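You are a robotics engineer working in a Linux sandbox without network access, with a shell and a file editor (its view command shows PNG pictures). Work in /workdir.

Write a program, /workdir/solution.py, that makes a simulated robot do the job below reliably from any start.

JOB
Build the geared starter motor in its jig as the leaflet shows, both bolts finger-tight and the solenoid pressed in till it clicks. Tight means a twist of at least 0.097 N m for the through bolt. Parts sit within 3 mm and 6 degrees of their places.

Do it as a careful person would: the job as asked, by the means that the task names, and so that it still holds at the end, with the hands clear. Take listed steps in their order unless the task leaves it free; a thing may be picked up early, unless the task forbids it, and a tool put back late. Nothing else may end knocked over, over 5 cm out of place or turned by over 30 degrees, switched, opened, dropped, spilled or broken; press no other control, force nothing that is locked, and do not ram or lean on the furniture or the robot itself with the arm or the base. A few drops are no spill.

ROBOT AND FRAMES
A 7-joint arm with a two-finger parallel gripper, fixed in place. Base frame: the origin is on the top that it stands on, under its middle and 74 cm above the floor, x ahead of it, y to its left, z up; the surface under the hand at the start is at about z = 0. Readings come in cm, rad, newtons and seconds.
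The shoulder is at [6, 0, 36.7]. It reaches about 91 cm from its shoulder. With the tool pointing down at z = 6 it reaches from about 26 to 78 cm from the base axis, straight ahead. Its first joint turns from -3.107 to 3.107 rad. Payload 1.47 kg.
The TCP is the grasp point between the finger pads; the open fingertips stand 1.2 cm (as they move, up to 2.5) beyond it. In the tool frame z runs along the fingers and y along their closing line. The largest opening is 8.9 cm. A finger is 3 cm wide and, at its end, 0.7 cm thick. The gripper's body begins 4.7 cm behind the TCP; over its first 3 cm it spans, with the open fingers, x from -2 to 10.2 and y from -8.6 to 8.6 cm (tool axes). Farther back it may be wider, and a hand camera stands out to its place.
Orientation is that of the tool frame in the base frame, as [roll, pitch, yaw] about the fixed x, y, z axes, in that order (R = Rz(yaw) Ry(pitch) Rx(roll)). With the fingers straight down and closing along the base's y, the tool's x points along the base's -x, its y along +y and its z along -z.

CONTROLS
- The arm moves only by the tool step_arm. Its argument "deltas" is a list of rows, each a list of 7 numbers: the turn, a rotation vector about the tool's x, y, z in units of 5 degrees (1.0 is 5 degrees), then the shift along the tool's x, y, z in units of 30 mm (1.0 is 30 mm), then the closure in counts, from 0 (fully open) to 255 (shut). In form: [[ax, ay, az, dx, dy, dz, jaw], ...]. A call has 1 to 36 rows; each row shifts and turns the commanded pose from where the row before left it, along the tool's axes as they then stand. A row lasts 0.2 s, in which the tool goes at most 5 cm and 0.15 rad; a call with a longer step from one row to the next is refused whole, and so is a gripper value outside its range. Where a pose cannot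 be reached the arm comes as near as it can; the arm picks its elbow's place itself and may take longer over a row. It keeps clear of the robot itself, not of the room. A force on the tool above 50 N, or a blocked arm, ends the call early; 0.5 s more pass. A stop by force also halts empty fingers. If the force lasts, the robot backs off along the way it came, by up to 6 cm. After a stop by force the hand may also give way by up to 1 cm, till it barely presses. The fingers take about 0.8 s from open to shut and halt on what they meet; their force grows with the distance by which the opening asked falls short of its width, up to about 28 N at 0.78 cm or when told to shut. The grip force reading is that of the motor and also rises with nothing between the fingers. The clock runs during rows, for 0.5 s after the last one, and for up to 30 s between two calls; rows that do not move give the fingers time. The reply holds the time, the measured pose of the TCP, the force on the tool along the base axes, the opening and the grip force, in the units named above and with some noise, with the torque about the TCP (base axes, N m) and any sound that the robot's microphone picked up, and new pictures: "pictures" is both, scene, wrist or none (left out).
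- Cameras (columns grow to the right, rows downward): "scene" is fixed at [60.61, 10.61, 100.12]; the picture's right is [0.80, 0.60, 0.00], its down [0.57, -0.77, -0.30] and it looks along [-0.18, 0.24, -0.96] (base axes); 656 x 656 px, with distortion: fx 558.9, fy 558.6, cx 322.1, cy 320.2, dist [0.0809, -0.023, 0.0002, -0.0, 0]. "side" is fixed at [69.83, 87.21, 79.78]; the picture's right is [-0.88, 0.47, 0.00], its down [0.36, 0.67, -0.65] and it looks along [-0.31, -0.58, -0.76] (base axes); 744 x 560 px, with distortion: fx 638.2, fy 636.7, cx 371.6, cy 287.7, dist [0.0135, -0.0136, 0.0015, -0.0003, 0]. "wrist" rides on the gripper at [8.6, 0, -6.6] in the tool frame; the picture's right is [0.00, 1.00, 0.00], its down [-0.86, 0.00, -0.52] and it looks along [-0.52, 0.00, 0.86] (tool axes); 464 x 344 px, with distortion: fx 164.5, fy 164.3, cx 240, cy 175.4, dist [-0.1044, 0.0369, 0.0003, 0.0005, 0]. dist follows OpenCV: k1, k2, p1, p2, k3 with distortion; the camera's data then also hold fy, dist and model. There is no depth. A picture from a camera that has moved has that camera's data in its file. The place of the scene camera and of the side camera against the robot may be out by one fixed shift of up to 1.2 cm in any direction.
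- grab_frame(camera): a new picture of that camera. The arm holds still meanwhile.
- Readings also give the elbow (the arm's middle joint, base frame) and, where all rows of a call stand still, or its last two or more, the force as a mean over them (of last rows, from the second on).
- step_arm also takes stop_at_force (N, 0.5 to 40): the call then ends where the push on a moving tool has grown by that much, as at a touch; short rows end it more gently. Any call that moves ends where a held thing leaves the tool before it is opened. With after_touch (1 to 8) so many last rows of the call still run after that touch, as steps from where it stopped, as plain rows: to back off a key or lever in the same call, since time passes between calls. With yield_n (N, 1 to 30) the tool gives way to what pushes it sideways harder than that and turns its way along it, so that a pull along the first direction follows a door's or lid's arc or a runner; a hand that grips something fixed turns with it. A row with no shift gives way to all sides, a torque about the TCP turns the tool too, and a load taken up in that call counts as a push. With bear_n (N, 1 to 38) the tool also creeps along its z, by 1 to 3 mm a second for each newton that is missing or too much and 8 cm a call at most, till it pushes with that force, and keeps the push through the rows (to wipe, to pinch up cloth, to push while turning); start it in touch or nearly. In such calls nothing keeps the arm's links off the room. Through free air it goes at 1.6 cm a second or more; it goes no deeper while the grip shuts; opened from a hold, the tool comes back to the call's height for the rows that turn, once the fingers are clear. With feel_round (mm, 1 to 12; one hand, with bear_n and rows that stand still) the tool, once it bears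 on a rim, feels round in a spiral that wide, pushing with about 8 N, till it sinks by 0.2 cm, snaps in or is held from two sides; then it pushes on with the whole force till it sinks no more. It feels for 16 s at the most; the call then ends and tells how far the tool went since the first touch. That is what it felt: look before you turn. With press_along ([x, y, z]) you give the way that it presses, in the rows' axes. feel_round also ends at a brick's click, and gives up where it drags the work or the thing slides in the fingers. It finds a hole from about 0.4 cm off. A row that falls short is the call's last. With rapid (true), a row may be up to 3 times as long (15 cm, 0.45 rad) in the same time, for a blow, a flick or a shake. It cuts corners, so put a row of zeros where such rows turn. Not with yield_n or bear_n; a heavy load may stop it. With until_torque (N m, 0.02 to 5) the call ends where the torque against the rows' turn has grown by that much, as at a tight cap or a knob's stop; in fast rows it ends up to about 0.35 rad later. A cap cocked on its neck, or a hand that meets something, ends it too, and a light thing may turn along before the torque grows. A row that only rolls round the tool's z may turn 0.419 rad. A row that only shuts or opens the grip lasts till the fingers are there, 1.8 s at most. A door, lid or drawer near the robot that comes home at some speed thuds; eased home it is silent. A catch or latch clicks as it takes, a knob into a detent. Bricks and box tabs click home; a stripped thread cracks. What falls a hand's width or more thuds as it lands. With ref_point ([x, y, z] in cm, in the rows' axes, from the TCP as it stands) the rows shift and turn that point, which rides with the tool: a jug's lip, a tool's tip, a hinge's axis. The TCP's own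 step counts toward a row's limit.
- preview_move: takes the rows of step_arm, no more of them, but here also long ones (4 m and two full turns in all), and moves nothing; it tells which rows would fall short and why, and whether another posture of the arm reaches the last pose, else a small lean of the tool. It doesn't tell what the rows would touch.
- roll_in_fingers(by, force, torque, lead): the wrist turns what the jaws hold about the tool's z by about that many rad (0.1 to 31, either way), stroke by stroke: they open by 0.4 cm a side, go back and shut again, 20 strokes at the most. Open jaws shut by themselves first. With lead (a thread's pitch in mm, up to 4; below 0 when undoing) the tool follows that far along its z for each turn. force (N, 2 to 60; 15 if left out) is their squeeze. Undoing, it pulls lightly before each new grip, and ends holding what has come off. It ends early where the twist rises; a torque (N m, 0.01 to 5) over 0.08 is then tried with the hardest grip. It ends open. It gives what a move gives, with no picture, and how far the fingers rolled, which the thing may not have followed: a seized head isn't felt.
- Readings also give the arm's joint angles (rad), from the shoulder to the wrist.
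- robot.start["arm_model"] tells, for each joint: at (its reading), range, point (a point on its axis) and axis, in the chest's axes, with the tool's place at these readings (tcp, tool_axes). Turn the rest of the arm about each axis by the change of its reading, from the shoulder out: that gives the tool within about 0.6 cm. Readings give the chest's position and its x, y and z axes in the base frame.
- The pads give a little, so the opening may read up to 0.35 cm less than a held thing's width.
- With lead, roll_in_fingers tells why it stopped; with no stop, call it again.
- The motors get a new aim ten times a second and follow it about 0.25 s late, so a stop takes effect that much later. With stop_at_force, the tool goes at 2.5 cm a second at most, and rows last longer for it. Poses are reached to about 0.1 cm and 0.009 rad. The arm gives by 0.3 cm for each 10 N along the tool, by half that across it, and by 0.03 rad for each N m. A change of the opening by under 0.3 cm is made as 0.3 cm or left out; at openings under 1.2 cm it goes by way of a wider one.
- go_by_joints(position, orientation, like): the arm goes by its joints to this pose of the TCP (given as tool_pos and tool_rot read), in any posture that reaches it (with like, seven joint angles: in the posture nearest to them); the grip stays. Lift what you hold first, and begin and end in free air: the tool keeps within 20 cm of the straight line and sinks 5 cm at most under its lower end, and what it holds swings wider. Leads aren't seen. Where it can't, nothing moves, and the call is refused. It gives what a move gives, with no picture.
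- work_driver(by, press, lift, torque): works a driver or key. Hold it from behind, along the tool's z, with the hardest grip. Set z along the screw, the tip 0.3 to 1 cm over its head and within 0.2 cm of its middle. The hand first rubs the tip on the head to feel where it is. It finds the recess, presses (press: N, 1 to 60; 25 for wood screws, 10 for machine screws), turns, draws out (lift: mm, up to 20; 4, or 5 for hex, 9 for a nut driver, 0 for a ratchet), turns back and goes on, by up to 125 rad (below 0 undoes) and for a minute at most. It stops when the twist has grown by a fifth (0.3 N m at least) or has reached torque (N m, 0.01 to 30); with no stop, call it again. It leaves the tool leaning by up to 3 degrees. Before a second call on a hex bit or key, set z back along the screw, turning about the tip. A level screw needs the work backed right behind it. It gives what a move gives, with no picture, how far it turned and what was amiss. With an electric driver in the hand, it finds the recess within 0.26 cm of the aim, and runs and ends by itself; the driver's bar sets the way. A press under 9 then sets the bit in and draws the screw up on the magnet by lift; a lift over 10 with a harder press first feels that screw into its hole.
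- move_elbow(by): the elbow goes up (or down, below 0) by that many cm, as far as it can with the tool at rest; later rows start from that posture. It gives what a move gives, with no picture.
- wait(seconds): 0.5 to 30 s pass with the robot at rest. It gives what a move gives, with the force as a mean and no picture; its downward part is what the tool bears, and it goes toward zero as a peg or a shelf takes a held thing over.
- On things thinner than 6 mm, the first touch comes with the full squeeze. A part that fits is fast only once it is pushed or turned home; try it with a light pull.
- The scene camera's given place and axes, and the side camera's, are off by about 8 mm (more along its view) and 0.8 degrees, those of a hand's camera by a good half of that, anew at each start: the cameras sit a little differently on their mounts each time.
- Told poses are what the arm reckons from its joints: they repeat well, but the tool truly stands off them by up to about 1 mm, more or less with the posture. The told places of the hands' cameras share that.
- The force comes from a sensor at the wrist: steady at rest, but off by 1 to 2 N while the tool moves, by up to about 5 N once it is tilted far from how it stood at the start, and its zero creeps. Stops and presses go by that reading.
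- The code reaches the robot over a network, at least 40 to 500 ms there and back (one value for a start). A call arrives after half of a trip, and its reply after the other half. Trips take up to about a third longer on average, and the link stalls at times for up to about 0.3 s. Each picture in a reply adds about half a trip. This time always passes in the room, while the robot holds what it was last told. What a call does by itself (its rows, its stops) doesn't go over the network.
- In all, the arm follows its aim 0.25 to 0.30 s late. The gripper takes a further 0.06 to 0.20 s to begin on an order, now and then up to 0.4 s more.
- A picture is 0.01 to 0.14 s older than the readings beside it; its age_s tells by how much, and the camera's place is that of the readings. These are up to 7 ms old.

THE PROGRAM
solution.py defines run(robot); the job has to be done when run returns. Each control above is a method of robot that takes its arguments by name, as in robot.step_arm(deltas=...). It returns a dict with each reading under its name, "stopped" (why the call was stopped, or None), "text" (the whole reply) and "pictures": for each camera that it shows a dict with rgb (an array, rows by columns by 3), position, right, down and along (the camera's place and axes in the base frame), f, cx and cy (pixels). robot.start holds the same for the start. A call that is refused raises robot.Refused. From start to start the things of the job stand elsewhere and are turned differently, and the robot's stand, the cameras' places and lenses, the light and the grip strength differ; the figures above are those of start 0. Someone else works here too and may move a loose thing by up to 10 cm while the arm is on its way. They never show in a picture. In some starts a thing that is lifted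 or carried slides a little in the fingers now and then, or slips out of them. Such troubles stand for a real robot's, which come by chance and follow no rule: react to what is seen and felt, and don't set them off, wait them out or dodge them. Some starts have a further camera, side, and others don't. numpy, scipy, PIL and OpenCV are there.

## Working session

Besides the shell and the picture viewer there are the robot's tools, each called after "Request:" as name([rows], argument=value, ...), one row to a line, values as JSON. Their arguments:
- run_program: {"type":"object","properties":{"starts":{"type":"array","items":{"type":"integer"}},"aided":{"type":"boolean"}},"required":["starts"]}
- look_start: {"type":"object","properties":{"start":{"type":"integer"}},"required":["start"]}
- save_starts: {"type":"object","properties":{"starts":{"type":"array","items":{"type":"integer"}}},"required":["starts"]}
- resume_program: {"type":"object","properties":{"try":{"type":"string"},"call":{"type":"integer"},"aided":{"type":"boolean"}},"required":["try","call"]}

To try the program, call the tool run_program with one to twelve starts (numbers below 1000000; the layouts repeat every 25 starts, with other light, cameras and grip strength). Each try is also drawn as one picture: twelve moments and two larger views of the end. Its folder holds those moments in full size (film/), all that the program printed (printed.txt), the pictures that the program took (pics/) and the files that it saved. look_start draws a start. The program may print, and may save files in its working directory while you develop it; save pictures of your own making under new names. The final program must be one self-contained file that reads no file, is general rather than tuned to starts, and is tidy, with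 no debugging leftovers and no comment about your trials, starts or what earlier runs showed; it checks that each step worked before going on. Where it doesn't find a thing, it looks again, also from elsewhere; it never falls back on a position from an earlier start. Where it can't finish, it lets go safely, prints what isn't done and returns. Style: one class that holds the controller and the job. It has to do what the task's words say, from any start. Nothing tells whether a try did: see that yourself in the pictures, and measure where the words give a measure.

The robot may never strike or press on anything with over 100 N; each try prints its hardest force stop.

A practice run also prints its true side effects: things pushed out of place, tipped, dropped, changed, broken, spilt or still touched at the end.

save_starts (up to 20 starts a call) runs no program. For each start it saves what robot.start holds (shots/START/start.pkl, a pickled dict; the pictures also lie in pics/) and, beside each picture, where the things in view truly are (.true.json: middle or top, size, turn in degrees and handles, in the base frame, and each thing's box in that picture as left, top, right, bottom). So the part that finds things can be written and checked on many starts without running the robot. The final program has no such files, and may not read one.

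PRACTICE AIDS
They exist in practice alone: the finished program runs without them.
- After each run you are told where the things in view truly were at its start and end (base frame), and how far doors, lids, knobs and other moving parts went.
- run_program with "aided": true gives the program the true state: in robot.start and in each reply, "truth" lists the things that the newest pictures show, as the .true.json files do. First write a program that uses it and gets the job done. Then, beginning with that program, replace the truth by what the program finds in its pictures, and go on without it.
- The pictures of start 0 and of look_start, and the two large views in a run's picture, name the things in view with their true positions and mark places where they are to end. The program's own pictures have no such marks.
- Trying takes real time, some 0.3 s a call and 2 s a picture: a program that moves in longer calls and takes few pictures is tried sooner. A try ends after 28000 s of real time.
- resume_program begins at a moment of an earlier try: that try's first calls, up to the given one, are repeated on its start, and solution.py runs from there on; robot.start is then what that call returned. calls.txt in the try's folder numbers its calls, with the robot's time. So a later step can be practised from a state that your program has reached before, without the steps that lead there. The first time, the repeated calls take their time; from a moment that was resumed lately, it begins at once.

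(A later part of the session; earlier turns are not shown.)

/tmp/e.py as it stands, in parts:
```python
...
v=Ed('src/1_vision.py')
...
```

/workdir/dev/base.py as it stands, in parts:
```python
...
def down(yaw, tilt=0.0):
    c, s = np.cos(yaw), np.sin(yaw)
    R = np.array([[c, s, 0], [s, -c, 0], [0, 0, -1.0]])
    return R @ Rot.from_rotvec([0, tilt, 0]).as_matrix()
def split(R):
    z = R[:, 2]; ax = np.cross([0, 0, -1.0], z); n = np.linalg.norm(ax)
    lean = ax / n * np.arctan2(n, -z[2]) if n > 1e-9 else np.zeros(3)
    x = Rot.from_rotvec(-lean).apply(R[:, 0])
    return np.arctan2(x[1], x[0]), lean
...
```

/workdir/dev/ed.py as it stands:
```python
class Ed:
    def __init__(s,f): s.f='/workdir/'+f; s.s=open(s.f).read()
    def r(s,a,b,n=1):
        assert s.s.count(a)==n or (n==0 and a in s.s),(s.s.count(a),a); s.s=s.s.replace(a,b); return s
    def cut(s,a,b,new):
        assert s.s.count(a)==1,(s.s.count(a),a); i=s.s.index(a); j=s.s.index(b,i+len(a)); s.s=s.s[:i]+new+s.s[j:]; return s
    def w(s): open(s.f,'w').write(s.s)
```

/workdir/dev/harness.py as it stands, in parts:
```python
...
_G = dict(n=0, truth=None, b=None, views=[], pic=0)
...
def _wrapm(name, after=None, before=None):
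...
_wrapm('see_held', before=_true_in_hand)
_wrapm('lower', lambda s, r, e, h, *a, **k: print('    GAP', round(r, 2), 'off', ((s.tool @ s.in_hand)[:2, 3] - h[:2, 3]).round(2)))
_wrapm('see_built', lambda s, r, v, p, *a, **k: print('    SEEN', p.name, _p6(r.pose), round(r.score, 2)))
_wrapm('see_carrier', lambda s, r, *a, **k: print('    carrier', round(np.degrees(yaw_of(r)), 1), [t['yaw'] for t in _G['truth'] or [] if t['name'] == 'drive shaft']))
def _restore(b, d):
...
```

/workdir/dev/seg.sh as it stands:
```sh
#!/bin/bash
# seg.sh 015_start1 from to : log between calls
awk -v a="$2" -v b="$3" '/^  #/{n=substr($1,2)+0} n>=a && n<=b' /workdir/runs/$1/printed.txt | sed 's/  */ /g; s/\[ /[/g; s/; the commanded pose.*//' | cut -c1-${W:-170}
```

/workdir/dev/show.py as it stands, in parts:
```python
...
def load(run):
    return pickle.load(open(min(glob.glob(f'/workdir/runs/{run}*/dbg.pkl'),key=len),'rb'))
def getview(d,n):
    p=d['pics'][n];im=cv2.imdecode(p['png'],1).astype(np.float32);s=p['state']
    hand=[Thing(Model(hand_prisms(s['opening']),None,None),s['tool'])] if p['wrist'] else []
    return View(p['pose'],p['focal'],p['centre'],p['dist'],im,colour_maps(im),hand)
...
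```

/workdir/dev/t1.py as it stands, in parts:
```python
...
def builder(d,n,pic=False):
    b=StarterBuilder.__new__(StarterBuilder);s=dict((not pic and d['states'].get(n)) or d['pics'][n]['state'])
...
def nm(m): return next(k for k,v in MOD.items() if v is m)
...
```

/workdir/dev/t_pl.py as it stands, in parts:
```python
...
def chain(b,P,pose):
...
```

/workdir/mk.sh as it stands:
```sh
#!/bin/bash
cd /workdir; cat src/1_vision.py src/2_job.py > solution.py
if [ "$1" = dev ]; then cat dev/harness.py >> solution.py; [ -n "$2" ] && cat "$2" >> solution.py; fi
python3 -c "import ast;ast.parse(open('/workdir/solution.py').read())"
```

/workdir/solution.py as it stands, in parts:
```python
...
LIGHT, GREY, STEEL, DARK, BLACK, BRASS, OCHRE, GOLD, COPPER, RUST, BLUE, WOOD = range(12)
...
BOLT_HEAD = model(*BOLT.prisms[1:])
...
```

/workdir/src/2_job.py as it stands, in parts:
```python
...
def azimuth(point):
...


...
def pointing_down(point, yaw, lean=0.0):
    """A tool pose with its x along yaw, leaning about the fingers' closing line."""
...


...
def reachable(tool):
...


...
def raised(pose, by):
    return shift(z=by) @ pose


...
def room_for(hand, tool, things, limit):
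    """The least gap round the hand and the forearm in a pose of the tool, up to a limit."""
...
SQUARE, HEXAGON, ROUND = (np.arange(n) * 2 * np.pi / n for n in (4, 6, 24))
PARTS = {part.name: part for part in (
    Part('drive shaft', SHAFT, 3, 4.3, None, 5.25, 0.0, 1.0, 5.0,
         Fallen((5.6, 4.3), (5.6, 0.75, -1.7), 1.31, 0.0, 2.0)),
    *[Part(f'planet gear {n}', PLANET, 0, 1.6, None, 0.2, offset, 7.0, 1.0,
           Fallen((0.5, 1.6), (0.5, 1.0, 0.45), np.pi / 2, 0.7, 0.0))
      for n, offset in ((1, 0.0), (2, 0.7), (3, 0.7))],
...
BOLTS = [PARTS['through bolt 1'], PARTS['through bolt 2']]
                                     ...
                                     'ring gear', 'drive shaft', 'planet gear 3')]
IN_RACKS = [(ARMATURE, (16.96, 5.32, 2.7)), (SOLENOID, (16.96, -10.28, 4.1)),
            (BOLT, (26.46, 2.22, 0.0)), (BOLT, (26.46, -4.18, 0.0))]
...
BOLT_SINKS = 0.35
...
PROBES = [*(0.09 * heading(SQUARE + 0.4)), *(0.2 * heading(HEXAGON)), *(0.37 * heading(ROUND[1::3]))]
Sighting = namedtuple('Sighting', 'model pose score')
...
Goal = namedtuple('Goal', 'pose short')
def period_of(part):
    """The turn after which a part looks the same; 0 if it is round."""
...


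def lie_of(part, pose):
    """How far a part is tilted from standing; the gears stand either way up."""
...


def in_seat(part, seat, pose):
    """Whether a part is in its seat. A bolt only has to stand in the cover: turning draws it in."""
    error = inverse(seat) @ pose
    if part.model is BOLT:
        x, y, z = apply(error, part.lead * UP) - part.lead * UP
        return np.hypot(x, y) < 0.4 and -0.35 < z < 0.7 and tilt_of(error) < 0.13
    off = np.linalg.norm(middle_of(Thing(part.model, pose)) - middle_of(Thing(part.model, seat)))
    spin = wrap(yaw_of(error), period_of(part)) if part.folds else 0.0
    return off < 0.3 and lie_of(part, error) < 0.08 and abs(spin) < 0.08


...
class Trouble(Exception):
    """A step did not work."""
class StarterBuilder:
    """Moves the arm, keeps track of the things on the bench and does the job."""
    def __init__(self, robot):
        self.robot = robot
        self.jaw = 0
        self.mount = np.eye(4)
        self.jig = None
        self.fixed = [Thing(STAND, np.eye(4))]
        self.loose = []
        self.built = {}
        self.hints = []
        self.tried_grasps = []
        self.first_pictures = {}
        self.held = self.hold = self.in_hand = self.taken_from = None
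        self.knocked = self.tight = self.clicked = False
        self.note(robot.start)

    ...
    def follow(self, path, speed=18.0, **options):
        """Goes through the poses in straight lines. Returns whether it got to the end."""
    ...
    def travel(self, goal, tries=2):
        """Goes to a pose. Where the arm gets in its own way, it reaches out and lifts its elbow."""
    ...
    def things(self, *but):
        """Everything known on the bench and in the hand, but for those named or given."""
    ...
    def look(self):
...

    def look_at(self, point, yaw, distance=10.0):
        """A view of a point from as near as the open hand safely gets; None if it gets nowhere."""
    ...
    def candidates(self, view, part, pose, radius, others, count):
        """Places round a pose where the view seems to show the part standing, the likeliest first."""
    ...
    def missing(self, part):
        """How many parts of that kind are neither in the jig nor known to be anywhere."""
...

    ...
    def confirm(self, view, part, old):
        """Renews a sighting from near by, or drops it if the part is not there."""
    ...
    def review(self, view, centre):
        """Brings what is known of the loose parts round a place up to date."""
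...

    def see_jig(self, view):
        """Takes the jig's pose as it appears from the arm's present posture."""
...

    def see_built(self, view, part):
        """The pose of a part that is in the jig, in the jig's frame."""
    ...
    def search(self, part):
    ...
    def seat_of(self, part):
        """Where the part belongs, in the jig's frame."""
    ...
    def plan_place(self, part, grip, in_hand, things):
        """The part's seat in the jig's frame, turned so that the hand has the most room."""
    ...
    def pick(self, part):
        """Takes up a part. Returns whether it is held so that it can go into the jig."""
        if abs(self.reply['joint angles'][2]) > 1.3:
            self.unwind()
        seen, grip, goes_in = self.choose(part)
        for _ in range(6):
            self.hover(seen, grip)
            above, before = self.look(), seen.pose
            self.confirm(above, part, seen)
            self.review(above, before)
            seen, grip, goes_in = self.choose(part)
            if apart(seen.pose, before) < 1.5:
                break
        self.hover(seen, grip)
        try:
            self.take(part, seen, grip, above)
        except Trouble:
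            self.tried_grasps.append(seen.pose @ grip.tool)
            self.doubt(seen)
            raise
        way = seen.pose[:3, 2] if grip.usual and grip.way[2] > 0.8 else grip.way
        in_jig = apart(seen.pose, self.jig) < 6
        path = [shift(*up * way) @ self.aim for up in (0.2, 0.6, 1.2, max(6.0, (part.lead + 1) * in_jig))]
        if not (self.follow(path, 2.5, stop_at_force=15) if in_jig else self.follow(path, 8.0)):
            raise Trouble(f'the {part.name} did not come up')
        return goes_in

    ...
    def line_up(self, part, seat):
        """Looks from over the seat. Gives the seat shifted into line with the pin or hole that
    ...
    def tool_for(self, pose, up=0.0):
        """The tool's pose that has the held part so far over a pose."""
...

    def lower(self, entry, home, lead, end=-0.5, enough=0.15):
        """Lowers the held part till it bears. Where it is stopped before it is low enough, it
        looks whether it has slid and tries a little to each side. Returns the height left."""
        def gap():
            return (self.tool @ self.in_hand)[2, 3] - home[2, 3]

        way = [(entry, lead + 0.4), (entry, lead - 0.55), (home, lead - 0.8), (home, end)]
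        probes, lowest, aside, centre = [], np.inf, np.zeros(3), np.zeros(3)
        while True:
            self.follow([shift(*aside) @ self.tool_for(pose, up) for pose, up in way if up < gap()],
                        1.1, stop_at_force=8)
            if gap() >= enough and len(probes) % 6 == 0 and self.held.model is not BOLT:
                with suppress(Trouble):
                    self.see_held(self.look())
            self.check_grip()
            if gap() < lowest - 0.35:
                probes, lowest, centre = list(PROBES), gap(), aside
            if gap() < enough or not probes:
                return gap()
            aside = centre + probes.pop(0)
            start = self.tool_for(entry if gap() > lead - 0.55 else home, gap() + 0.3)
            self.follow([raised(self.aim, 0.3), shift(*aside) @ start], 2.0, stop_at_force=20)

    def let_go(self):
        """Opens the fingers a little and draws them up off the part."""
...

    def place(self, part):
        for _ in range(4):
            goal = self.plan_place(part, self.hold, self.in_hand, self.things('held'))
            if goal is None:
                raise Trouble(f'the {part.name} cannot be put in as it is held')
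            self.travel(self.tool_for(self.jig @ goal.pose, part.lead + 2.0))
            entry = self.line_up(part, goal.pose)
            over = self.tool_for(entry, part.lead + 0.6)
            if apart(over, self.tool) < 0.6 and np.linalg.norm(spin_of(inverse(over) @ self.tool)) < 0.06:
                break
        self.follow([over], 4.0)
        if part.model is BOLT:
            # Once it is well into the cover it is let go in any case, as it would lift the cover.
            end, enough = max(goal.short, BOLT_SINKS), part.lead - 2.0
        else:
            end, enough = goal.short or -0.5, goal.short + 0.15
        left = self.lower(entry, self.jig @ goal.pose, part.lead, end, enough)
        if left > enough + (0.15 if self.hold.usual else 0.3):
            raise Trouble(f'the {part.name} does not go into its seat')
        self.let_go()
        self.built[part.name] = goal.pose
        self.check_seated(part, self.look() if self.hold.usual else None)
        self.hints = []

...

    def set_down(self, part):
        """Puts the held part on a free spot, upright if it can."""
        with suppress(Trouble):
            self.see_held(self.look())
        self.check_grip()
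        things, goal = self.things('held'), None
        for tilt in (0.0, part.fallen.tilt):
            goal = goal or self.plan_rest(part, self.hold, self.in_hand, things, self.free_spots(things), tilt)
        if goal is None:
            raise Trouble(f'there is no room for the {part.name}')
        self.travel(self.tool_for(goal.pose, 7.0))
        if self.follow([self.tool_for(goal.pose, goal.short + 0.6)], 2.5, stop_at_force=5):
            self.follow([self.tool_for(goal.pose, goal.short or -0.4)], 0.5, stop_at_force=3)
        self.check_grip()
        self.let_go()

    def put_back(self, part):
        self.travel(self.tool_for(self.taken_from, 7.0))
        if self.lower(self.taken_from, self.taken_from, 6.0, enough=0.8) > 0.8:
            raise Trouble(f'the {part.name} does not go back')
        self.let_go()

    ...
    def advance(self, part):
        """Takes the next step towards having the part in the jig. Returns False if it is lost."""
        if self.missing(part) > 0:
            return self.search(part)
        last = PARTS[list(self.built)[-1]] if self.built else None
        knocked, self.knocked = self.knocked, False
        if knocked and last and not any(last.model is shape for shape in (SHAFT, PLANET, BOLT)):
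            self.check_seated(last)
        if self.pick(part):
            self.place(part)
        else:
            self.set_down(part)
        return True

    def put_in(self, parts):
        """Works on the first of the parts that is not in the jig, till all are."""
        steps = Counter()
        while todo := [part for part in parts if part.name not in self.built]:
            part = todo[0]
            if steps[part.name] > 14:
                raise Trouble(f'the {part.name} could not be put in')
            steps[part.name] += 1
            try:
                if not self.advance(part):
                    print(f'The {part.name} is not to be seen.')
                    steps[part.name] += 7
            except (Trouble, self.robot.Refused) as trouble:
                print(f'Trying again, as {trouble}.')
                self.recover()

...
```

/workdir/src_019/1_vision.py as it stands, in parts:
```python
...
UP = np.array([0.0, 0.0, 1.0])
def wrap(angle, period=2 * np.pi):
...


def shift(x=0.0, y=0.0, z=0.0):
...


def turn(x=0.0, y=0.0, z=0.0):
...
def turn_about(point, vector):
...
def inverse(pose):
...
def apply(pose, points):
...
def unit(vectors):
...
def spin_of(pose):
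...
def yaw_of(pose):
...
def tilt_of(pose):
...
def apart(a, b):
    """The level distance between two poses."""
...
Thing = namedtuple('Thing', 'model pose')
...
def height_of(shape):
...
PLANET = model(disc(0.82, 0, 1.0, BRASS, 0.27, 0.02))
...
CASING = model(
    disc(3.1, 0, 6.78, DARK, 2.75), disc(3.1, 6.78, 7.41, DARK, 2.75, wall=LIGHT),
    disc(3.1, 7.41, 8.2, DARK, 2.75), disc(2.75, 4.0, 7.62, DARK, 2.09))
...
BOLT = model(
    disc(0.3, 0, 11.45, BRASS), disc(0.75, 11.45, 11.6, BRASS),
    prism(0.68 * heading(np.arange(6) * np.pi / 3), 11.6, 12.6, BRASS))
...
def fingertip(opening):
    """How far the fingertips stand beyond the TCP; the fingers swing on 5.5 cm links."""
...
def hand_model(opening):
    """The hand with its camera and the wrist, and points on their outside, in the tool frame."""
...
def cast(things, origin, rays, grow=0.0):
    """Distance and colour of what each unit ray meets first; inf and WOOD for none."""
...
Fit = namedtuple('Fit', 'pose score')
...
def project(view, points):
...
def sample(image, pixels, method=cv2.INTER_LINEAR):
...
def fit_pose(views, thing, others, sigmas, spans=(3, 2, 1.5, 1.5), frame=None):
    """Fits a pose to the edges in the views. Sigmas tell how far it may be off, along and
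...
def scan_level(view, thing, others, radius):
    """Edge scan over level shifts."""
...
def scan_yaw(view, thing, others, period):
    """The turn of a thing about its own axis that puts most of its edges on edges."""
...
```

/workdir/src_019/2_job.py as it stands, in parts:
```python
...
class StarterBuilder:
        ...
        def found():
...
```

```bash
cd /workdir/dev && export OMP_NUM_THREADS=1 OPENBLAS_NUM_THREADS=1
cat > x.py <<'E'
from t1 import *
np.set_printoptions(precision=2,suppress=True)
d=load('023_start37');b=builder(d,90,True);P=PARTS['planet gear 3'];seen=Sighting(PLANET,shift(20.7,-18.1),2);T=b.things();print(apply(inverse(b.jig),seen.pose[:3,3]),[nm(s.model) for s in b.loose])
for lean in np.radians([0,6,-6,9,-9,12,-12,15,-15]):
  for along in (.7,-.7,1.25,-1.25):
    o=[]
    for yaw in ROUND:
        h=.15+abs(np.sin(lean))*(1.5+np.sign(lean)*along);g=pointing_down(h*UP,yaw,lean)@shift(-along,0,-fingertip(1.6));tool=seen.pose@g
        r=min(room_for(hand_model(w),raised(tool,u),T,1.5) for w,u in ((1.9,0),(2.4,0),(2.4,1.5),(2.4,3),(2.4,6)))
        if r>-.3: o.append(f"{np.degrees(yaw):.0f}:{r:.2f}{'R'*bool(reachable(tool))}")
    if o: print(round(np.degrees(lean)),along,round(h,2),*o)
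E
python3 x.py | cut -c1-150 | head -30;  O=0 Z=1 C=3 python3 show.py 023_start37 $(python3 -c "
import pickle;d=pickle.load(open('../runs/023_start37/dbg.pkl','rb'));print(*sorted(k for k in d['pics'] if k<=90)[-3:])")
```

```text
[12.9   4.35  0.03] ['armature', 'solenoid', 'through bolt', 'through bolt', 'end cover', 'field casing', 'ring gear', 'gear shield', 'brush plate']
-6 -1.25 0.44 270:-0.18R
-9 -0.7 0.49 270:-0.08R
-9 -1.25 0.58 255:0.05R 270:-0.08R
-12 -0.7 0.61 255:-0.27R 270:-0.03R
-12 -1.25 0.72 240:-0.24R 255:0.25R 270:-0.03R
-15 -0.7 0.72 255:-0.26R
-15 -1.25 0.86 240:-0.19R 255:0.26R
```

View /workdir/dev/a.png

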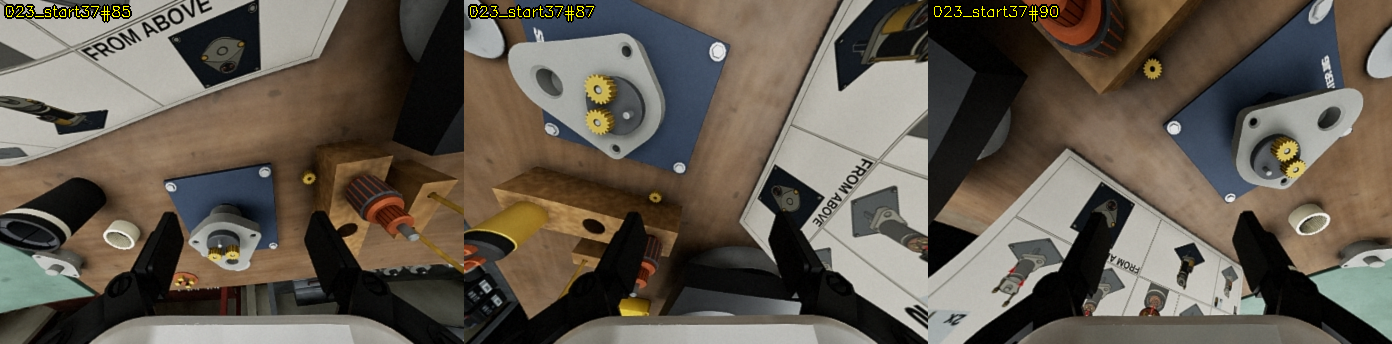

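```bash
cd /workdir && export OMP_NUM_THREADS=1 OPENBLAS_NUM_THREADS=1 && PYTHONPATH=dev python3 - <<'E'
from ed import *
Ed('src/2_job.py').r("""(1.1, 0.45), (1.3, 0.25)]
""","""(1.1, 0.45), (1.3, 0.25)]
    if part.model is PLANET and lie_of(part, pose) < 0.1:
        # Close by a wall it can only be nipped with the upper corner of fingers that lean away.
        pads += [(-0.8, 0.1), (-1.2, 0.1), (-0.8, -0.05), (-1.2, -0.12)]
""").r("shift(np.copysign(along, x), 0, depth","shift(along * np.copysign(1, x), 0, depth").r("""            self.loose += self.candidates(view, part, old.pose, 2.5, others, 1)
            return
""","""            fit = self.fit_standing(view, part, old.pose, 1.0, others)
            self.loose += (self.candidates(view, part, old.pose, 2.5, others, 1)
                           or [Sighting(part.model, fit.pose, 1.3)] * (fit.score > 0.6))
            return
""").r("""            near = scan_level(view, Thing(part.model, near), others, 0.4)
            if period:
                near = scan_yaw(view, Thing(part.model, near), others, period)
            fit = fit_pose([view], Thing(part.model, near), others,
                           [1, 1, 0.02, 0, 0, 0.3 * bool(period)], (2.5, 1.5, 1.5))
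            if fit.score > (0.62 if view.hand else 0.5) and fit.score * rough.score > 0.3:
                found.append(Sighting(part.model, raised(fit.pose, floor - fit.pose[2, 3]),
                                      fit.score * rough.score + bool(view.hand)))
        return sorted(found, key=lambda seen: -seen.score)
""","""            fit = self.fit_standing(view, part, near, 0.4, others)
            if fit.score > (0.62 if view.hand else 0.5) and fit.score * rough.score > 0.3:
                found.append(Sighting(part.model, fit.pose, fit.score * rough.score + bool(view.hand)))
        return sorted(found, key=lambda seen: -seen.score)

    @staticmethod
    def fit_standing(view, part, pose, radius, others):
        \"\"\"Fits a part that stands near a pose, and at its height, to the edges in a view.\"\"\"
        near, period = scan_level(view, Thing(part.model, pose), others, radius), period_of(part)
        if period:
            near = scan_yaw(view, Thing(part.model, near), others, period)
        fit = fit_pose([view], Thing(part.model, near), others, [1, 1, 0.02, 0, 0, 0.3 * bool(period)],
                       (2.5, 1.5, 1.5))
        return Fit(raised(fit.pose, pose[2, 3] - fit.pose[2, 3]), fit.score)
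""").w()
E
cd dev; cat > x.py <<'E'
from t_pl import *
d=load('023_start37');P=PARTS['planet gear 3']
for xy in ((20.7,-18.1),(20.7,-18.0),(20.6,-18.05),(19.7,-18.1),(23,-18.05)):
    b=builder(d,90,True);t=time.time();print(xy,chain(b,P,shift(*xy)),round(time.time()-t))
for run,n in (('023_start31',182),('023_start34',41)):
    d=load(run);b=builder(d,n,True);old=[s for s in b.loose if s.model is CASING][0];b.confirm(getview(d,n),PARTS['field casing'],old);print([(s.pose[:3,3],s.score) for s in b.loose if s.model is CASING])
E
python3 x.py | cut -c1-150 | head; W=125 ./seg.sh 023_start29 66 74 | grep -v "fit jig\|fit ?";  W=110 ./seg.sh 023_start29 75 110 | grep "stop=8" | cut -d' ' -f2,6-13 | tr '\n' ' '
```

```text
(20.7, -18.1) w-11 rest0>u0 in0/0.0 8
(20.7, -18.0) w-11 rest0>u0 in0/0.0 8
(20.6, -18.05) w-11 rest0>u0 in0/0.0 7
(19.7, -18.1) w-11 rest0>u-0 in0/0.0 7
(23, -18.05) w-11 rest0>u0 in0/0.0 7
[(array([19.49,  1.03,  0.  ]), 1.3)]
[(array([23.46, 19.57,  0.  ]), 1.3)]
 #66 t136.5 step delt=4 p [41.04, -16.39, 12.31] F [0.5, 0.5, 0.0] Tz 0.0 w 1.6 28.2 e 65
 #67 t137.4 step delt=1 pict=wrist p [41.06, -16.43, 12.3] F [0.4, 0.2, 0.1] Tz 0.0 w 1.6 28.3 e 65
!! SLID planet gear 2 call 67 [-0.37 -0.01 0.32] tilt 8 0
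 fit planet gear 0.62 [42.21 -15.79 9.99 0.05 0.06 -104.91] d [-0.04 -0.03 -0.01] truth [42.0, -15.9, 10.1] foot 9.5 yaw 62.0
 fit planet gear 0.60 [42.2 -15.79 10.04 -0.76 1.49 -104.91] d [0. -0. -0.04] truth [42.0, -15.9, 10.1] foot 9.5 yaw 62.0 til
 in hand [0.73 -0.02 -2.55 -0.01 13.72 -135.01]
 carrier -1.4 [-105.0]
 #68 t138.8 step delt=2 p [41.04, -16.43, 10.92] F [-0.1, -0.1, -0.1] Tz -0.01 w 1.6 27.5 e 64
 #69 t141.4 step delt=12 stop=8 p [41.11, -16.42, 9.71] F [1.4, 1.6, 0.1] Tz 0.0 w 1.57 27.4 e 64 stopped in row 10
 #70 t142.2 step delt=1 pict=wrist p [41.11, -16.42, 9.71] F [1.6, 1.8, -0.1] Tz 0.0 w 1.57 27.4 e 64
!! SLID planet gear 2 call 70 [-0.27 0.03 0.25] tilt 0 0
 fit planet gear 0.61 [42.27 -15.73 7.41 0.22 0.02 -104.88] d [0.01 0.04 0.01] truth [42.1, -15.9, 7.6] foot 7.1 yaw 63.0 til
 fit planet gear 0.00 [41.68 -16.1 6.73 -8.43 14.88 -104.85] d [0. 0. 0.] truth [42.1, -15.9, 7.6] foot 7.1 yaw 63.0 tilt 0
 in hand [0.76 0. -2.55 -0. 13.71 -135.01]
 #71 t143.5 step delt=2 stop=20 p [41.1, -16.43, 9.97] F [0.6, 2.0, -0.8] Tz 0.01 w 1.57 28.3 e 64
 #72 t145.3 step delt=7 stop=8 p [41.21, -16.46, 9.65] F [0.0, 0.7, 0.4] Tz 0.01 w 1.57 27.5 e 64 stopped in row 6
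 #73 t146.3 step delt=2 stop=20 p [41.13, -16.44, 9.99] F [1.8, 1.2, -0.4] Tz -0.03 w 1.57 28.2 e 64
 #74 t148.3 step delt=8 stop=8 p [41.09, -16.41, 9.65] F [3.1, 0.2, -0.3] Tz -0.02 w 1.57 27.8 e 64 stopped in row 7
#76 stop=8 p [41.05, -16.45, 9.64] F [2.4, 1.9, #78 stop=8 p [41.12, -16.43, 9.65] F [1.3, 1.2, #80 stop=8 p [41.27, -16.49, 9.64] F [-0.4, 0.6, #82 stop=8 p [41.2, -16.32, 9.64] F [-0.4, -0.4, #85 stop=8 p [40.95, -16.2, 9.61] F [0.6, 0.1, #87 stop=8 p [40.98, -16.26, 9.6] F [1.1, 1.2, #89 stop=8 p [41.18, -16.6, 9.61] F [0.4, 1.6, #91 stop=8 p [41.18, -16.55, 9.61] F [0.4, 1.7, #93 stop=8 p [41.39, -16.42, 9.63] F [-2.8, -1.0, #95 stop=8 p [41.28, -16.33, 9.64] F [-1.0, -0.5, #98 stop=8 p [40.91, -16.1, 9.6] F [0.4, -0.3, #100 stop=8 p [40.85, -16.17, 9.57] F [0.9, 1.4, #102 stop=8 p [40.88, -16.21, 9.9] F [1.5, 1.8, #104 stop=8 p [40.93, -16.24, 9.91] F [0.5, 1.8, #106 stop=8 p [41.23, -16.63, 9.93] F [0.2, 2.2, #108 stop=8 p [41.34, -16.65, 9.61] F [-1.6, 3.2, 
```

```bash
cd /workdir/dev && export OMP_NUM_THREADS=1 OPENBLAS_NUM_THREADS=1 && cat > t_head.py <<'E'
from t1 import *
def head_height(view,pose,others):
    poses=[raised(pose,z) for z in np.arange(-.8,.81,.05)]
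    eye=view.pose[:3,3];g=np.arange(-1.6,1.61,.08);c=apply(pose,12*UP)
    pts=c+np.stack([*np.meshgrid(g,g),np.zeros((len(g),)*2)],-1).reshape(-1,3);rays=unit(pts-eye)
    val=sample(view.maps[GOLD],project(view,pts)[None])[0]-.5
    val*=cast(view.hand,eye,rays,.1)[0]==np.inf
    s=[]
    for p in poses:
        m=cast([Thing(BOLT_HEAD,p)],eye,rays)[0]<np.inf;s.append(val[m].sum()/m.sum()*2)
    return poses[int(np.argmax(s))][2,3],max(s)
o=[]
for dd in sorted(glob.glob('/workdir/runs/02[123]*')):
    txt=open(dd+'/printed.txt').read();d=None;n=0
    for l in txt.split('\n'):
        if m:=re.match(r'  #(\d+) .*pict',l): n=int(m[1])
        if (m:=re.match(r'    SEEN (through bolt \d) \[(.*)\] (.*)',l)):
            d=d or load(dd.split('/')[-1]);b=builder(d,n,True);v=getview(d,n)
            with suppress(Trouble): b.see_jig(v)
            pose=b.jig@b.seat_of(PARTS[m[1]]);T=[t for t in d['pics'][n]['truth'] if t['name']=='through bolt'];t=min(T,key=lambda t:np.linalg.norm(t['centre'][:2]-pose[:2,3]))
            z,s=head_height(v,pose,[]);o.append((dd[-11:],n,t['centre'][2]-6.3,t['tilt'],z-b.jig[2,3],s,float(m[2].split()[2]),float(m[3])))
A=np.array([x[2:] for x in o]);print(len(A));ok=A[:,1]<1
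for k in (2,4): print(np.percentile((A[:,k]-A[:,0])[ok],(0,5,50,95,100)).round(2),np.percentile(A[ok,k+1],(0,5,50)).round(2))
for x in [x for x in o if x[3]>0 or abs(x[4]-x[2])>.2][:22]: print(x[:2],np.round(x[2:],2))
E
python3 t_head.py | cut -c1-150
```

```text
121
[-0.2  -0.15 -0.1   0.05  0.1 ] [0.5  0.6  0.74]
[-0.14 -0.1  -0.05 -0.02  0.02] [0.43 0.63 0.89]
('022_start20', 395) [6.   6.   5.35 0.38 5.54 0.74]
('022_start20', 397) [6.   6.   5.6  0.24 5.65 0.7 ]
('022_start22', 316) [5.2  8.   4.85 0.71 5.79 0.4 ]
('022_start22', 383) [5.7  8.   5.55 0.39 5.75 0.8 ]
('022_start22', 385) [5.7  8.   5.55 0.45 5.77 0.63]
('022_start22', 401) [5.1  0.   4.9  0.67 5.04 1.  ]
('022_start22', 407) [5.   0.   4.8  0.71 4.93 1.  ]
('022_start24', 296) [4.1  7.   4.8  0.91 5.55 0.58]
('022_start24', 322) [5.6  7.   6.4  0.06 5.99 0.45]
('022_start24', 324) [ 5.6   7.    6.4  -0.65  5.6   0.  ]
('022_start24', 327) [ 5.6   7.    6.4  -0.64  5.6   0.  ]
('022_start24', 330) [ 5.6   7.    6.4  -0.63  5.6   0.  ]
('023_start26', 235) [5.6  0.   5.4  0.67 5.55 0.94]
('023_start29', 298) [5.1  0.   4.9  0.59 5.04 0.94]
('023_start32', 232) [5.1  8.   5.35 0.09 5.51 0.52]
('023_start32', 234) [5.1  8.   5.4  0.09 5.52 0.4 ]
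('023_start32', 248) [5.3  8.   5.3  0.5  5.45 0.79]
('023_start32', 256) [5.3  6.   5.3  0.38 5.4  0.72]
('023_start32', 262) [5.3  7.   5.35 0.6  5.32 0.89]
('023_start32', 269) [5.3  6.   5.35 0.4  5.36 0.67]
('023_start32', 275) [5.3  7.   5.35 0.63 5.33 0.78]
('023_start32', 282) [5.3  7.   5.3  0.6  5.32 0.74]
```

```bash
cd /workdir && export OMP_NUM_THREADS=1 OPENBLAS_NUM_THREADS=1 && PYTHONPATH=dev python3 - <<'E'
from ed import *
e=Ed('src/2_job.py')
e.r('''def in_seat(part, seat, pose):
    """Whether a part is in its seat. A bolt only has to stand in the cover: turning draws it in."""
    error = inverse(seat) @ pose
    if part.model is BOLT:
        x, y, z = apply(error, part.lead * UP) - part.lead * UP
        return np.hypot(x, y) < 0.4 and -0.35 < z < 0.7 and tilt_of(error) < 0.13
''','''def through_cover(part, seat, pose):
    """Whether a part is a bolt that is well into its hole in the end cover."""
    x, y, z = apply(inverse(pose) @ seat, part.lead * UP)
    return part.model is BOLT and np.hypot(x, y) < 0.5 and 2.0 < z < 12.0 and tilt_of(pose) < 0.4


def in_seat(part, seat, pose):
    """Whether a part is in its seat. A bolt may stand beside its thread: turning draws it in."""
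    error = inverse(seat) @ pose
    if part.model is BOLT:
        aside, high = apart(seat, pose), error[2, 3]
        return through_cover(part, seat, pose) and high < 0.7 and aside < (1.15 if high > 0.1 else 0.7)
''')
e.r('''        in_jig = apart(seen.pose, self.jig) < 6
        path = [shift(*up * way) @ self.aim for up in (0.2, 0.6, 1.2, max(6.0, (part.lead + 1) * in_jig))]
''','''        in_jig = apart(seen.pose, self.jig) < 7
        hanging = through_cover(part, self.jig @ self.seat_of(part), seen.pose)
        lift = 1.8 if hanging else max(6.0, (part.lead + 1) * in_jig)
        path = [shift(*up * way) @ self.aim for up in (0.2, 0.6, 1.2, lift)]
''')
e.cut('''    def place(self, part):''','''    def set_down(self, part):''','''    def bring_over_seat(self, part):
        """Returns where the held part is to go, and that pose in line with its way in."""
        seat, pose = self.seat_of(part), self.tool @ self.in_hand
        if through_cover(part, self.jig @ seat, pose):
            seat = seat @ turn(z=yaw_of(inverse(self.jig) @ pose))
            self.follow([self.tool_for(self.jig @ seat, pose[2, 3] - part.seat)], 0.5, stop_at_force=12)
            return Goal(seat, 0.0), self.jig @ seat
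        for _ in range(4):
            goal = self.plan_place(part, self.hold, self.in_hand, self.things('held'))
            if goal is None:
                raise Trouble(f'the {part.name} cannot be put in as it is held')
            self.travel(self.tool_for(self.jig @ goal.pose, part.lead + 2.0))
            entry = self.line_up(part, goal.pose)
            over = self.tool_for(entry, part.lead + 0.6)
            if apart(over, self.tool) < 0.6 and np.linalg.norm(spin_of(inverse(over) @ self.tool)) < 0.06:
                break
        self.follow([over], 4.0)
        return goal, entry

    def place(self, part):
        goal, entry = self.bring_over_seat(part)
        if part.model is BOLT:
            # Once it is well into the cover it is let go in any case, as it would lift the cover.
            end, enough = max(goal.short, BOLT_SINKS), part.lead - 2.0
        else:
            end, enough = goal.short or -0.5, goal.short + 0.15
        # A part that has slid down along the camera's line of sight seems higher than it is.
        slack = 0.4 if part.lead > 0.9 else 0.15
        if not self.lower(entry, self.jig @ goal.pose, part.lead, end, enough, slack):
            raise Trouble(f'the {part.name} does not go into its seat')
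        self.let_go()
        self.built[part.name] = goal.pose
        self.check_seated(part, self.look() if self.hold.usual else None)
        self.hints = []

    def check_seated(self, part, view=None):
        """Strikes a part off those in the jig unless it is seen in its seat."""
        seat = self.built[part.name]
        if view is None:
            view = self.look_at(apply(self.jig @ seat, height_of(part.model) * UP), 0.0, 5.0) or self.look()
        with suppress(Trouble):
            self.see_jig(view)
        fit = self.see_built(view, part)
        if (fit.score < 0.45 or not in_seat(part, seat, fit.pose)
                or part.model is BOLT and not self.stands_straight(part)):
            del self.built[part.name]
            self.hints.append(Thing(part.model, self.jig @ seat))
            raise Trouble(f'the {part.name} does not sit in its place')

    def stands_straight(self, bolt):
        """Whether a bolt's shank is seen to run into its thread, from two sides."""
        for side in (0.9, -0.9):
            seat = self.jig @ self.built[bolt.name]
            x, y = (seat - self.jig)[:2, 3]
            yaw = wrap(np.arctan2(y, x) + side - azimuth(seat[:3, 3]))
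            view = self.look_at(apply(seat, height_of(BOLT) * UP), np.clip(yaw, -2.2, 2.2), 5.0)
            if view is not None and self.shank_in_view(view, bolt) < 0.6:
                return False
        return True

    def shank_in_view(self, view, bolt):
        """How much of a seated bolt's lower shank has its colour, or is hidden."""
        with suppress(Trouble):
            self.see_jig(view)
        eye = view.pose[:3, 3]
        shank = apply(self.jig @ self.built[bolt.name], np.outer(np.arange(0.8, 3.0, 0.2), UP))
        cover = cast(self.things(bolt.name), eye, unit(shank - eye), 0.2)[0]
        hidden = cover < np.linalg.norm(shank - eye, axis=1)
        return np.mean(hidden | (sample(view.maps[GOLD], project(view, shank)[None])[0] > 0.3))

''')
e.r('''    def lower(self, entry, home, lead, end=-0.5, enough=0.15):
        """Lowers the held part till it bears. Where it is stopped before it is low enough, it
        looks whether it has slid and tries a little to each side. Returns the height left."""
''','''    def lower(self, entry, home, lead, end, enough, slack=0.0):
        """Lowers the held part till it bears. Where it is stopped before it is low enough, it
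        looks whether it has slid and tries a little to each side. Returns whether it is down."""
''').r('''                probes, lowest, centre = list(PROBES), gap(), aside
            if gap() < enough or not probes:
                return gap()
''','''                probes, lowest, centre = PROBES[:4 if gap() < enough + slack else None], gap(), aside
            if gap() < enough or not probes:
                return gap() < enough + slack
''').r('''        if self.lower(self.taken_from, self.taken_from, 6.0, enough=0.8) > 0.8:''','''        if not self.lower(self.taken_from, self.taken_from, 6.0, -0.5, 0.8):''')
e.r('''        """Takes the next step towards having the part in the jig. Returns False if it is lost."""
        if self.missing(part) > 0:
            return self.search(part)
''','''        """Takes the next step towards having the part in the jig. Returns False if one is lost."""
        for wanted in (part, TALLEST):
            if self.missing(wanted) > 0:
                return self.search(wanted)
''').r('''                if not self.advance(part):
                    print(f'The {part.name} is not to be seen.')
                    steps[part.name] += 7
''','''                if not self.advance(part):
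                    steps[part.name] += 7
''').r('''                    self.hints = []
                    return True
        return False
''','''                    self.hints = []
                    return True
        print(f'The {part.name} is not to be seen.')
        return False
''').r('''            self.review(above, before)
''','''            self.review(above, before)
            if self.missing(TALLEST) > 0:
                raise Trouble(f'the {TALLEST.name} is no longer where it stood')
''').r('''IN_RACKS = [''','''TALLEST = PARTS['field casing']  # the hand goes down nowhere without knowing where it stands
IN_RACKS = [''')
e.w()
Ed('dev/harness.py').r("print('    GAP', round(r, 2), 'off'","print('    GAP', round((s.tool @ s.in_hand)[2, 3] - h[2, 3], 2), 'off'").r("_wrapm('see_carrier'","_wrapm('shank_in_view', lambda s, r, *a: print('    shank' if r > .9 else '!! SHANK', _G['n'], round(r, 2)))\n_wrapm('see_carrier'").w()
E
cd dev; cat > t_head.py <<'E'
from t1 import *
o=[]
for dd in sorted(glob.glob('/workdir/runs/02[123]*')):
    d=load(dd.split('/')[-1])
    for n,p in d['pics'].items():
        for B in BOLTS:
            if not p['wrist'] or 'end cover' not in p['state']['built'] or p['state']['held']: continue
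            b=builder(d,n,True);seat=b.seat_of(B);pose=b.jig@seat
            T=[t for t in p['truth'] if t['name']=='through bolt' and np.linalg.norm(t['centre'][:2]-pose[:2,3])<1.5]
            if not T or apart(b.tool,pose)>3: continue
            b.built[B.name]=seat;b.loose=[];v=getview(d,n);e=apply(inverse(pose),v.pose[:3,3])*np.sign(seat[0,3]);a=np.arctan2(e[1],e[0])
            if abs(a)<1.9: o.append((dd[-11:],n,T[0]['tilt'],round(a,1),round(b.shank_in_view(v,B),2)))
A=np.array([x[2:] for x in o]);print(len(A),np.percentile(A[A[:,0]<1,2],(0,2,5,50)))
for x in [x for x in o if x[2]>0 or x[4]<.9][:25]: print(*x,end=' | ')
E
python3 t_head.py | cut -c1-1500
```

```text
83 [0.73 1.   1.   1.  ]
022_start20 395 6 0.5 0.0 | 022_start20 397 6 0.0 0.0 | 022_start22 319 8 1.8 0.0 | 022_start22 323 8 -0.3 1.0 | 022_start22 383 8 0.6 0.0 | 022_start22 385 8 0.3 0.0 | 022_start24 270 7 1.6 0.0 | 022_start24 274 7 -0.5 1.0 | 022_start24 299 7 1.6 0.73 | 022_start24 305 7 -0.5 1.0 | 022_start24 322 7 1.8 1.0 | 022_start24 324 7 0.8 1.0 | 022_start24 327 7 0.8 1.0 | 022_start24 330 7 0.8 1.0 | 023_start26 225 0 1.9 0.73 | 023_start32 232 8 0.3 0.0 | 023_start32 234 8 0.3 0.0 | 023_start32 248 8 0.3 0.0 | 023_start32 256 6 0.3 0.0 | 023_start32 262 7 0.0 0.0 | 023_start32 269 6 0.1 0.0 | 023_start32 275 7 0.0 0.0 | 023_start32 282 7 0.0 0.0 | 023_start32 288 7 0.0 0.0 | 023_start32 296 7 0.1 0.0 | 
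```

```bash
cd /workdir && cat dev/mkres.py; grep "== pick through bolt 1" runs/023_start25/printed.txt; cat > dev/x_tilt.py <<'E'

# dev only: leaves each bolt hanging beside the deck once
_lower0 = StarterBuilder.lower; _done = set()
def _lower(s, entry, home, lead, *a):
    if s.held.model is not BOLT or s.held.name in _done or lead < 10: return _lower0(s, entry, home, lead, *a)
    _done.add(s.held.name); out = unit((home - s.jig)[:3, 3] * (1, 1, 0)); rng = np.random.default_rng(int(abs(s.jig[0, 3]) * 1e4))
    out = apply(turn(z=rng.uniform(-.9, .9)), out); T = turn_about(apply(entry, 10.7 * UP), np.cross(out, UP) * .17)
    s.follow([s.tool_for(entry, 8.0), T @ s.tool_for(entry, 6.0), T @ s.tool_for(entry, 3.0), T @ s.tool_for(entry, 0.2)], 1.5, stop_at_force=8); print('!! TILTED', _G['n'])
    return True
StarterBuilder.lower = _lower
E
./mk.sh dev dev/x_tilt.py
```

```text
import sys,pickle,base64
d=pickle.load(open(f'/workdir/runs/{sys.argv[1]}/dbg.pkl','rb'));n=int(sys.argv[2])
s=d['states'].get(n) or d['pics'][n]['state']
print('import base64\n_ST=pickle.loads(base64.b64decode(%r))'%base64.b64encode(pickle.dumps(s)))
== pick through bolt 1 after call 178
```

Request:
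run_program(starts=[31,37,29,34], aided=true)

```text
start 31: the program ran to its end; ended at 1348 s after 455 calls; force stops 0; side effects: none; picture: runs/024_start31/film.png
truly, at the start (base frame, cm): drive shaft middle [35.8, 13.5, 3.5], turned 81.0 degrees; planet gear middle [34.8, 4.6, 0.5], turned 90.0 degrees; planet gear middle [30.4, 1.4, 0.5], turned -142.0 degrees; planet gear middle [52.5, 38.2, 0.5], turned 66.0 degrees; ring gear middle [25.9, 11.3, 1.2], turned 34.0 degrees; gear shield middle [52.9, 13.7, 0.7], turned -42.0 degrees; armature middle [24.7, 46.0, 7.6], turned 90.0 degrees; field casing middle [19.5, 1.0, 4.1], turned 51.0 degrees; brush plate middle [48.1, 29.6, 0.7], turned 101.0 degrees; end cover middle [39.1, -5.7, 1.6], turned 179.0 degrees; through bolt middle [34.2, 55.5, 6.3], turned 90.0 degrees; through bolt middle [27.8, 55.5, 6.3], turned 90.0 degrees; solenoid middle [40.3, 46.0, 7.9], turned 90.0 degrees; leaflet middle [9.6, 39.6, 13.3], turned 95.0 degrees
truly, at the end (base frame, cm): field casing middle [30.1, 29.1, 10.1], turned 95.0 degrees; brush plate middle [30.0, 29.1, 14.8], turned 180.0 degrees; end cover middle [30.0, 29.0, 16.1], turned 89.0 degrees; through bolt middle [30.0, 25.0, 11.3], turned 2.0 degrees; through bolt middle [30.0, 33.0, 11.3], turned 79.0 degrees; solenoid middle [35.6, 29.0, 8.5], turned 89.0 degrees; leaflet middle [9.6, 39.6, 13.3], turned 95.0 degrees

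start 37: the program ran to its end; ended at 1350 s after 458 calls; force stops 0; side effects: caliper scrap tipped; caliper scrap was pushed out of place; picture: runs/024_start37/film.png
truly, at the start (base frame, cm): drive shaft middle [15.9, -33.5, 3.5], turned 161.0 degrees; planet gear middle [38.6, -44.5, 0.5], turned 138.0 degrees; planet gear middle [20.7, -18.1, 0.5], turned 22.0 degrees; planet gear middle [19.2, -42.0, 0.5], turned 176.0 degrees; ring gear middle [26.9, -51.1, 1.2], turned -61.0 degrees; gear shield middle [40.8, -32.2, 0.7], turned 7.0 degrees; armature middle [19.7, -14.0, 7.6], turned 90.0 degrees; field casing middle [17.8, -52.9, 4.1], turned -96.0 degrees; brush plate middle [45.9, -46.3, 0.7], turned -174.0 degrees; end cover middle [33.2, -69.9, 1.6], turned -171.0 degrees; through bolt middle [29.2, -4.5, 6.3], turned 90.0 degrees; through bolt middle [22.8, -4.5, 6.3], turned 90.0 degrees; solenoid middle [35.3, -14.0, 7.9], turned 90.0 degrees; leaflet middle [-0.8, -39.3, 13.3], turned 97.0 degrees
truly, at the end (base frame, cm): field casing middle [25.0, -31.2, 10.1], turned -80.0 degrees; brush plate middle [24.9, -31.3, 14.9], turned -174.0 degrees; end cover middle [24.9, -31.5, 16.1], turned -56.0 degrees; through bolt middle [29.2, -4.5, 6.3], turned 90.0 degrees; through bolt middle [35.5, -30.7, 1.1], turned 58.0 degrees; scrap tray middle [36.6, -21.1, 9.1], turned 62.0 degrees; leaflet middle [-0.8, -39.3, 13.3], turned 97.0 degrees

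start 29: the program ran to its end; ended at 1277 s after 356 calls; force stops 0; side effects: none; picture: runs/024_start29/film.png
truly, at the start (base frame, cm): drive shaft middle [55.1, 1.4, 3.5], turned 134.0 degrees; planet gear middle [35.6, -6.2, 0.5], turned 166.0 degrees; planet gear middle [33.3, -21.9, 0.5], turned 122.0 degrees; planet gear middle [76.5, -12.1, 0.5], turned -51.0 degrees; ring gear middle [60.1, -11.4, 1.2], turned 71.0 degrees; gear shield middle [67.8, -16.6, 0.7], turned 84.0 degrees; armature middle [27.4, -6.6, 7.6], turned 135.0 degrees; field casing middle [50.5, -31.1, 4.1], turned 85.0 degrees; brush plate middle [67.4, -33.3, 0.7], turned -86.0 degrees; end cover middle [58.5, -45.4, 1.6], turned 56.0 degrees; through bolt middle [27.4, 6.9, 6.3], turned 135.0 degrees; through bolt middle [22.8, 2.3, 6.3], turned 135.0 degrees; solenoid middle [38.4, 4.4, 7.9], turned 135.0 degrees; leaflet middle [27.2, -37.3, 13.3], turned 129.0 degrees
truly, at the end (base frame, cm): drive shaft middle [43.2, -14.9, 4.5], turned -106.0 degrees; planet gear middle [42.2, -15.8, 7.5], turned 80.0 degrees; planet gear middle [42.9, -13.5, 7.5], turned 47.0 degrees; planet gear middle [44.5, -15.3, 7.5], turned -67.0 degrees; ring gear middle [43.1, -14.9, 7.2], turned 70.0 degrees; gear shield middle [43.2, -14.8, 8.8], turned 82.0 degrees; armature middle [43.2, -14.8, 11.9], turned 133.0 degrees; field casing middle [43.1, -14.8, 10.1], turned 100.0 degrees; brush plate middle [43.1, -14.9, 14.8], turned -134.0 degrees; end cover middle [43.1, -14.9, 16.1], turned 134.0 degrees; through bolt middle [46.0, -17.7, 11.3], turned -111.0 degrees; through bolt middle [40.3, -12.0, 11.3], turned 113.0 degrees; solenoid middle [47.1, -10.9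, 8.5], turned 135.0 degrees; leaflet middle [27.2, -37.3, 13.3], turned 129.0 degrees

start 34: the program ran to its end; ended at 1554 s after 458 calls; force stops 0; side effects: none; picture: runs/024_start34/film.png
truly, at the start (base frame, cm): drive shaft middle [44.1, 39.3, 3.5], turned -168.0 degrees; planet gear middle [21.4, 43.3, 0.5], turned 147.0 degrees; planet gear middle [16.5, 23.1, 0.5], turned -12.0 degrees; planet gear middle [35.2, -4.7, 0.5], turned -34.0 degrees; ring gear middle [40.8, 17.7, 1.2], turned 153.0 degrees; gear shield middle [42.3, 7.3, 0.7], turned 75.0 degrees; armature middle [19.7, 51.0, 7.6], turned 90.0 degrees; field casing middle [23.5, 19.5, 4.1], turned -97.0 degrees; brush plate middle [33.1, 6.4, 0.7], turned 77.0 degrees; end cover middle [20.5, 5.9, 1.6], turned -76.0 degrees; through bolt middle [29.2, 60.5, 6.3], turned 90.0 degrees; through bolt middle [22.8, 60.5, 6.3], turned 90.0 degrees; solenoid middle [35.3, 51.0, 7.9], turned 90.0 degrees
truly, at the end (base frame, cm): field casing middle [25.1, 34.0, 10.1], turned -80.0 degrees; brush plate middle [24.9, 34.1, 14.9], turned -177.0 degrees; end cover middle [24.8, 34.0, 16.1], turned -93.0 degrees; through bolt middle [24.4, 29.6, 11.5], turned -97.0 degrees; through bolt middle [25.0, 38.0, 11.3], turned 105.0 degrees; solenoid middle [35.3, 51.0, 7.9], turned 90.0 degrees; leaflet middle [3.6, 44.7, 13.3], turned 85.0 degrees
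```

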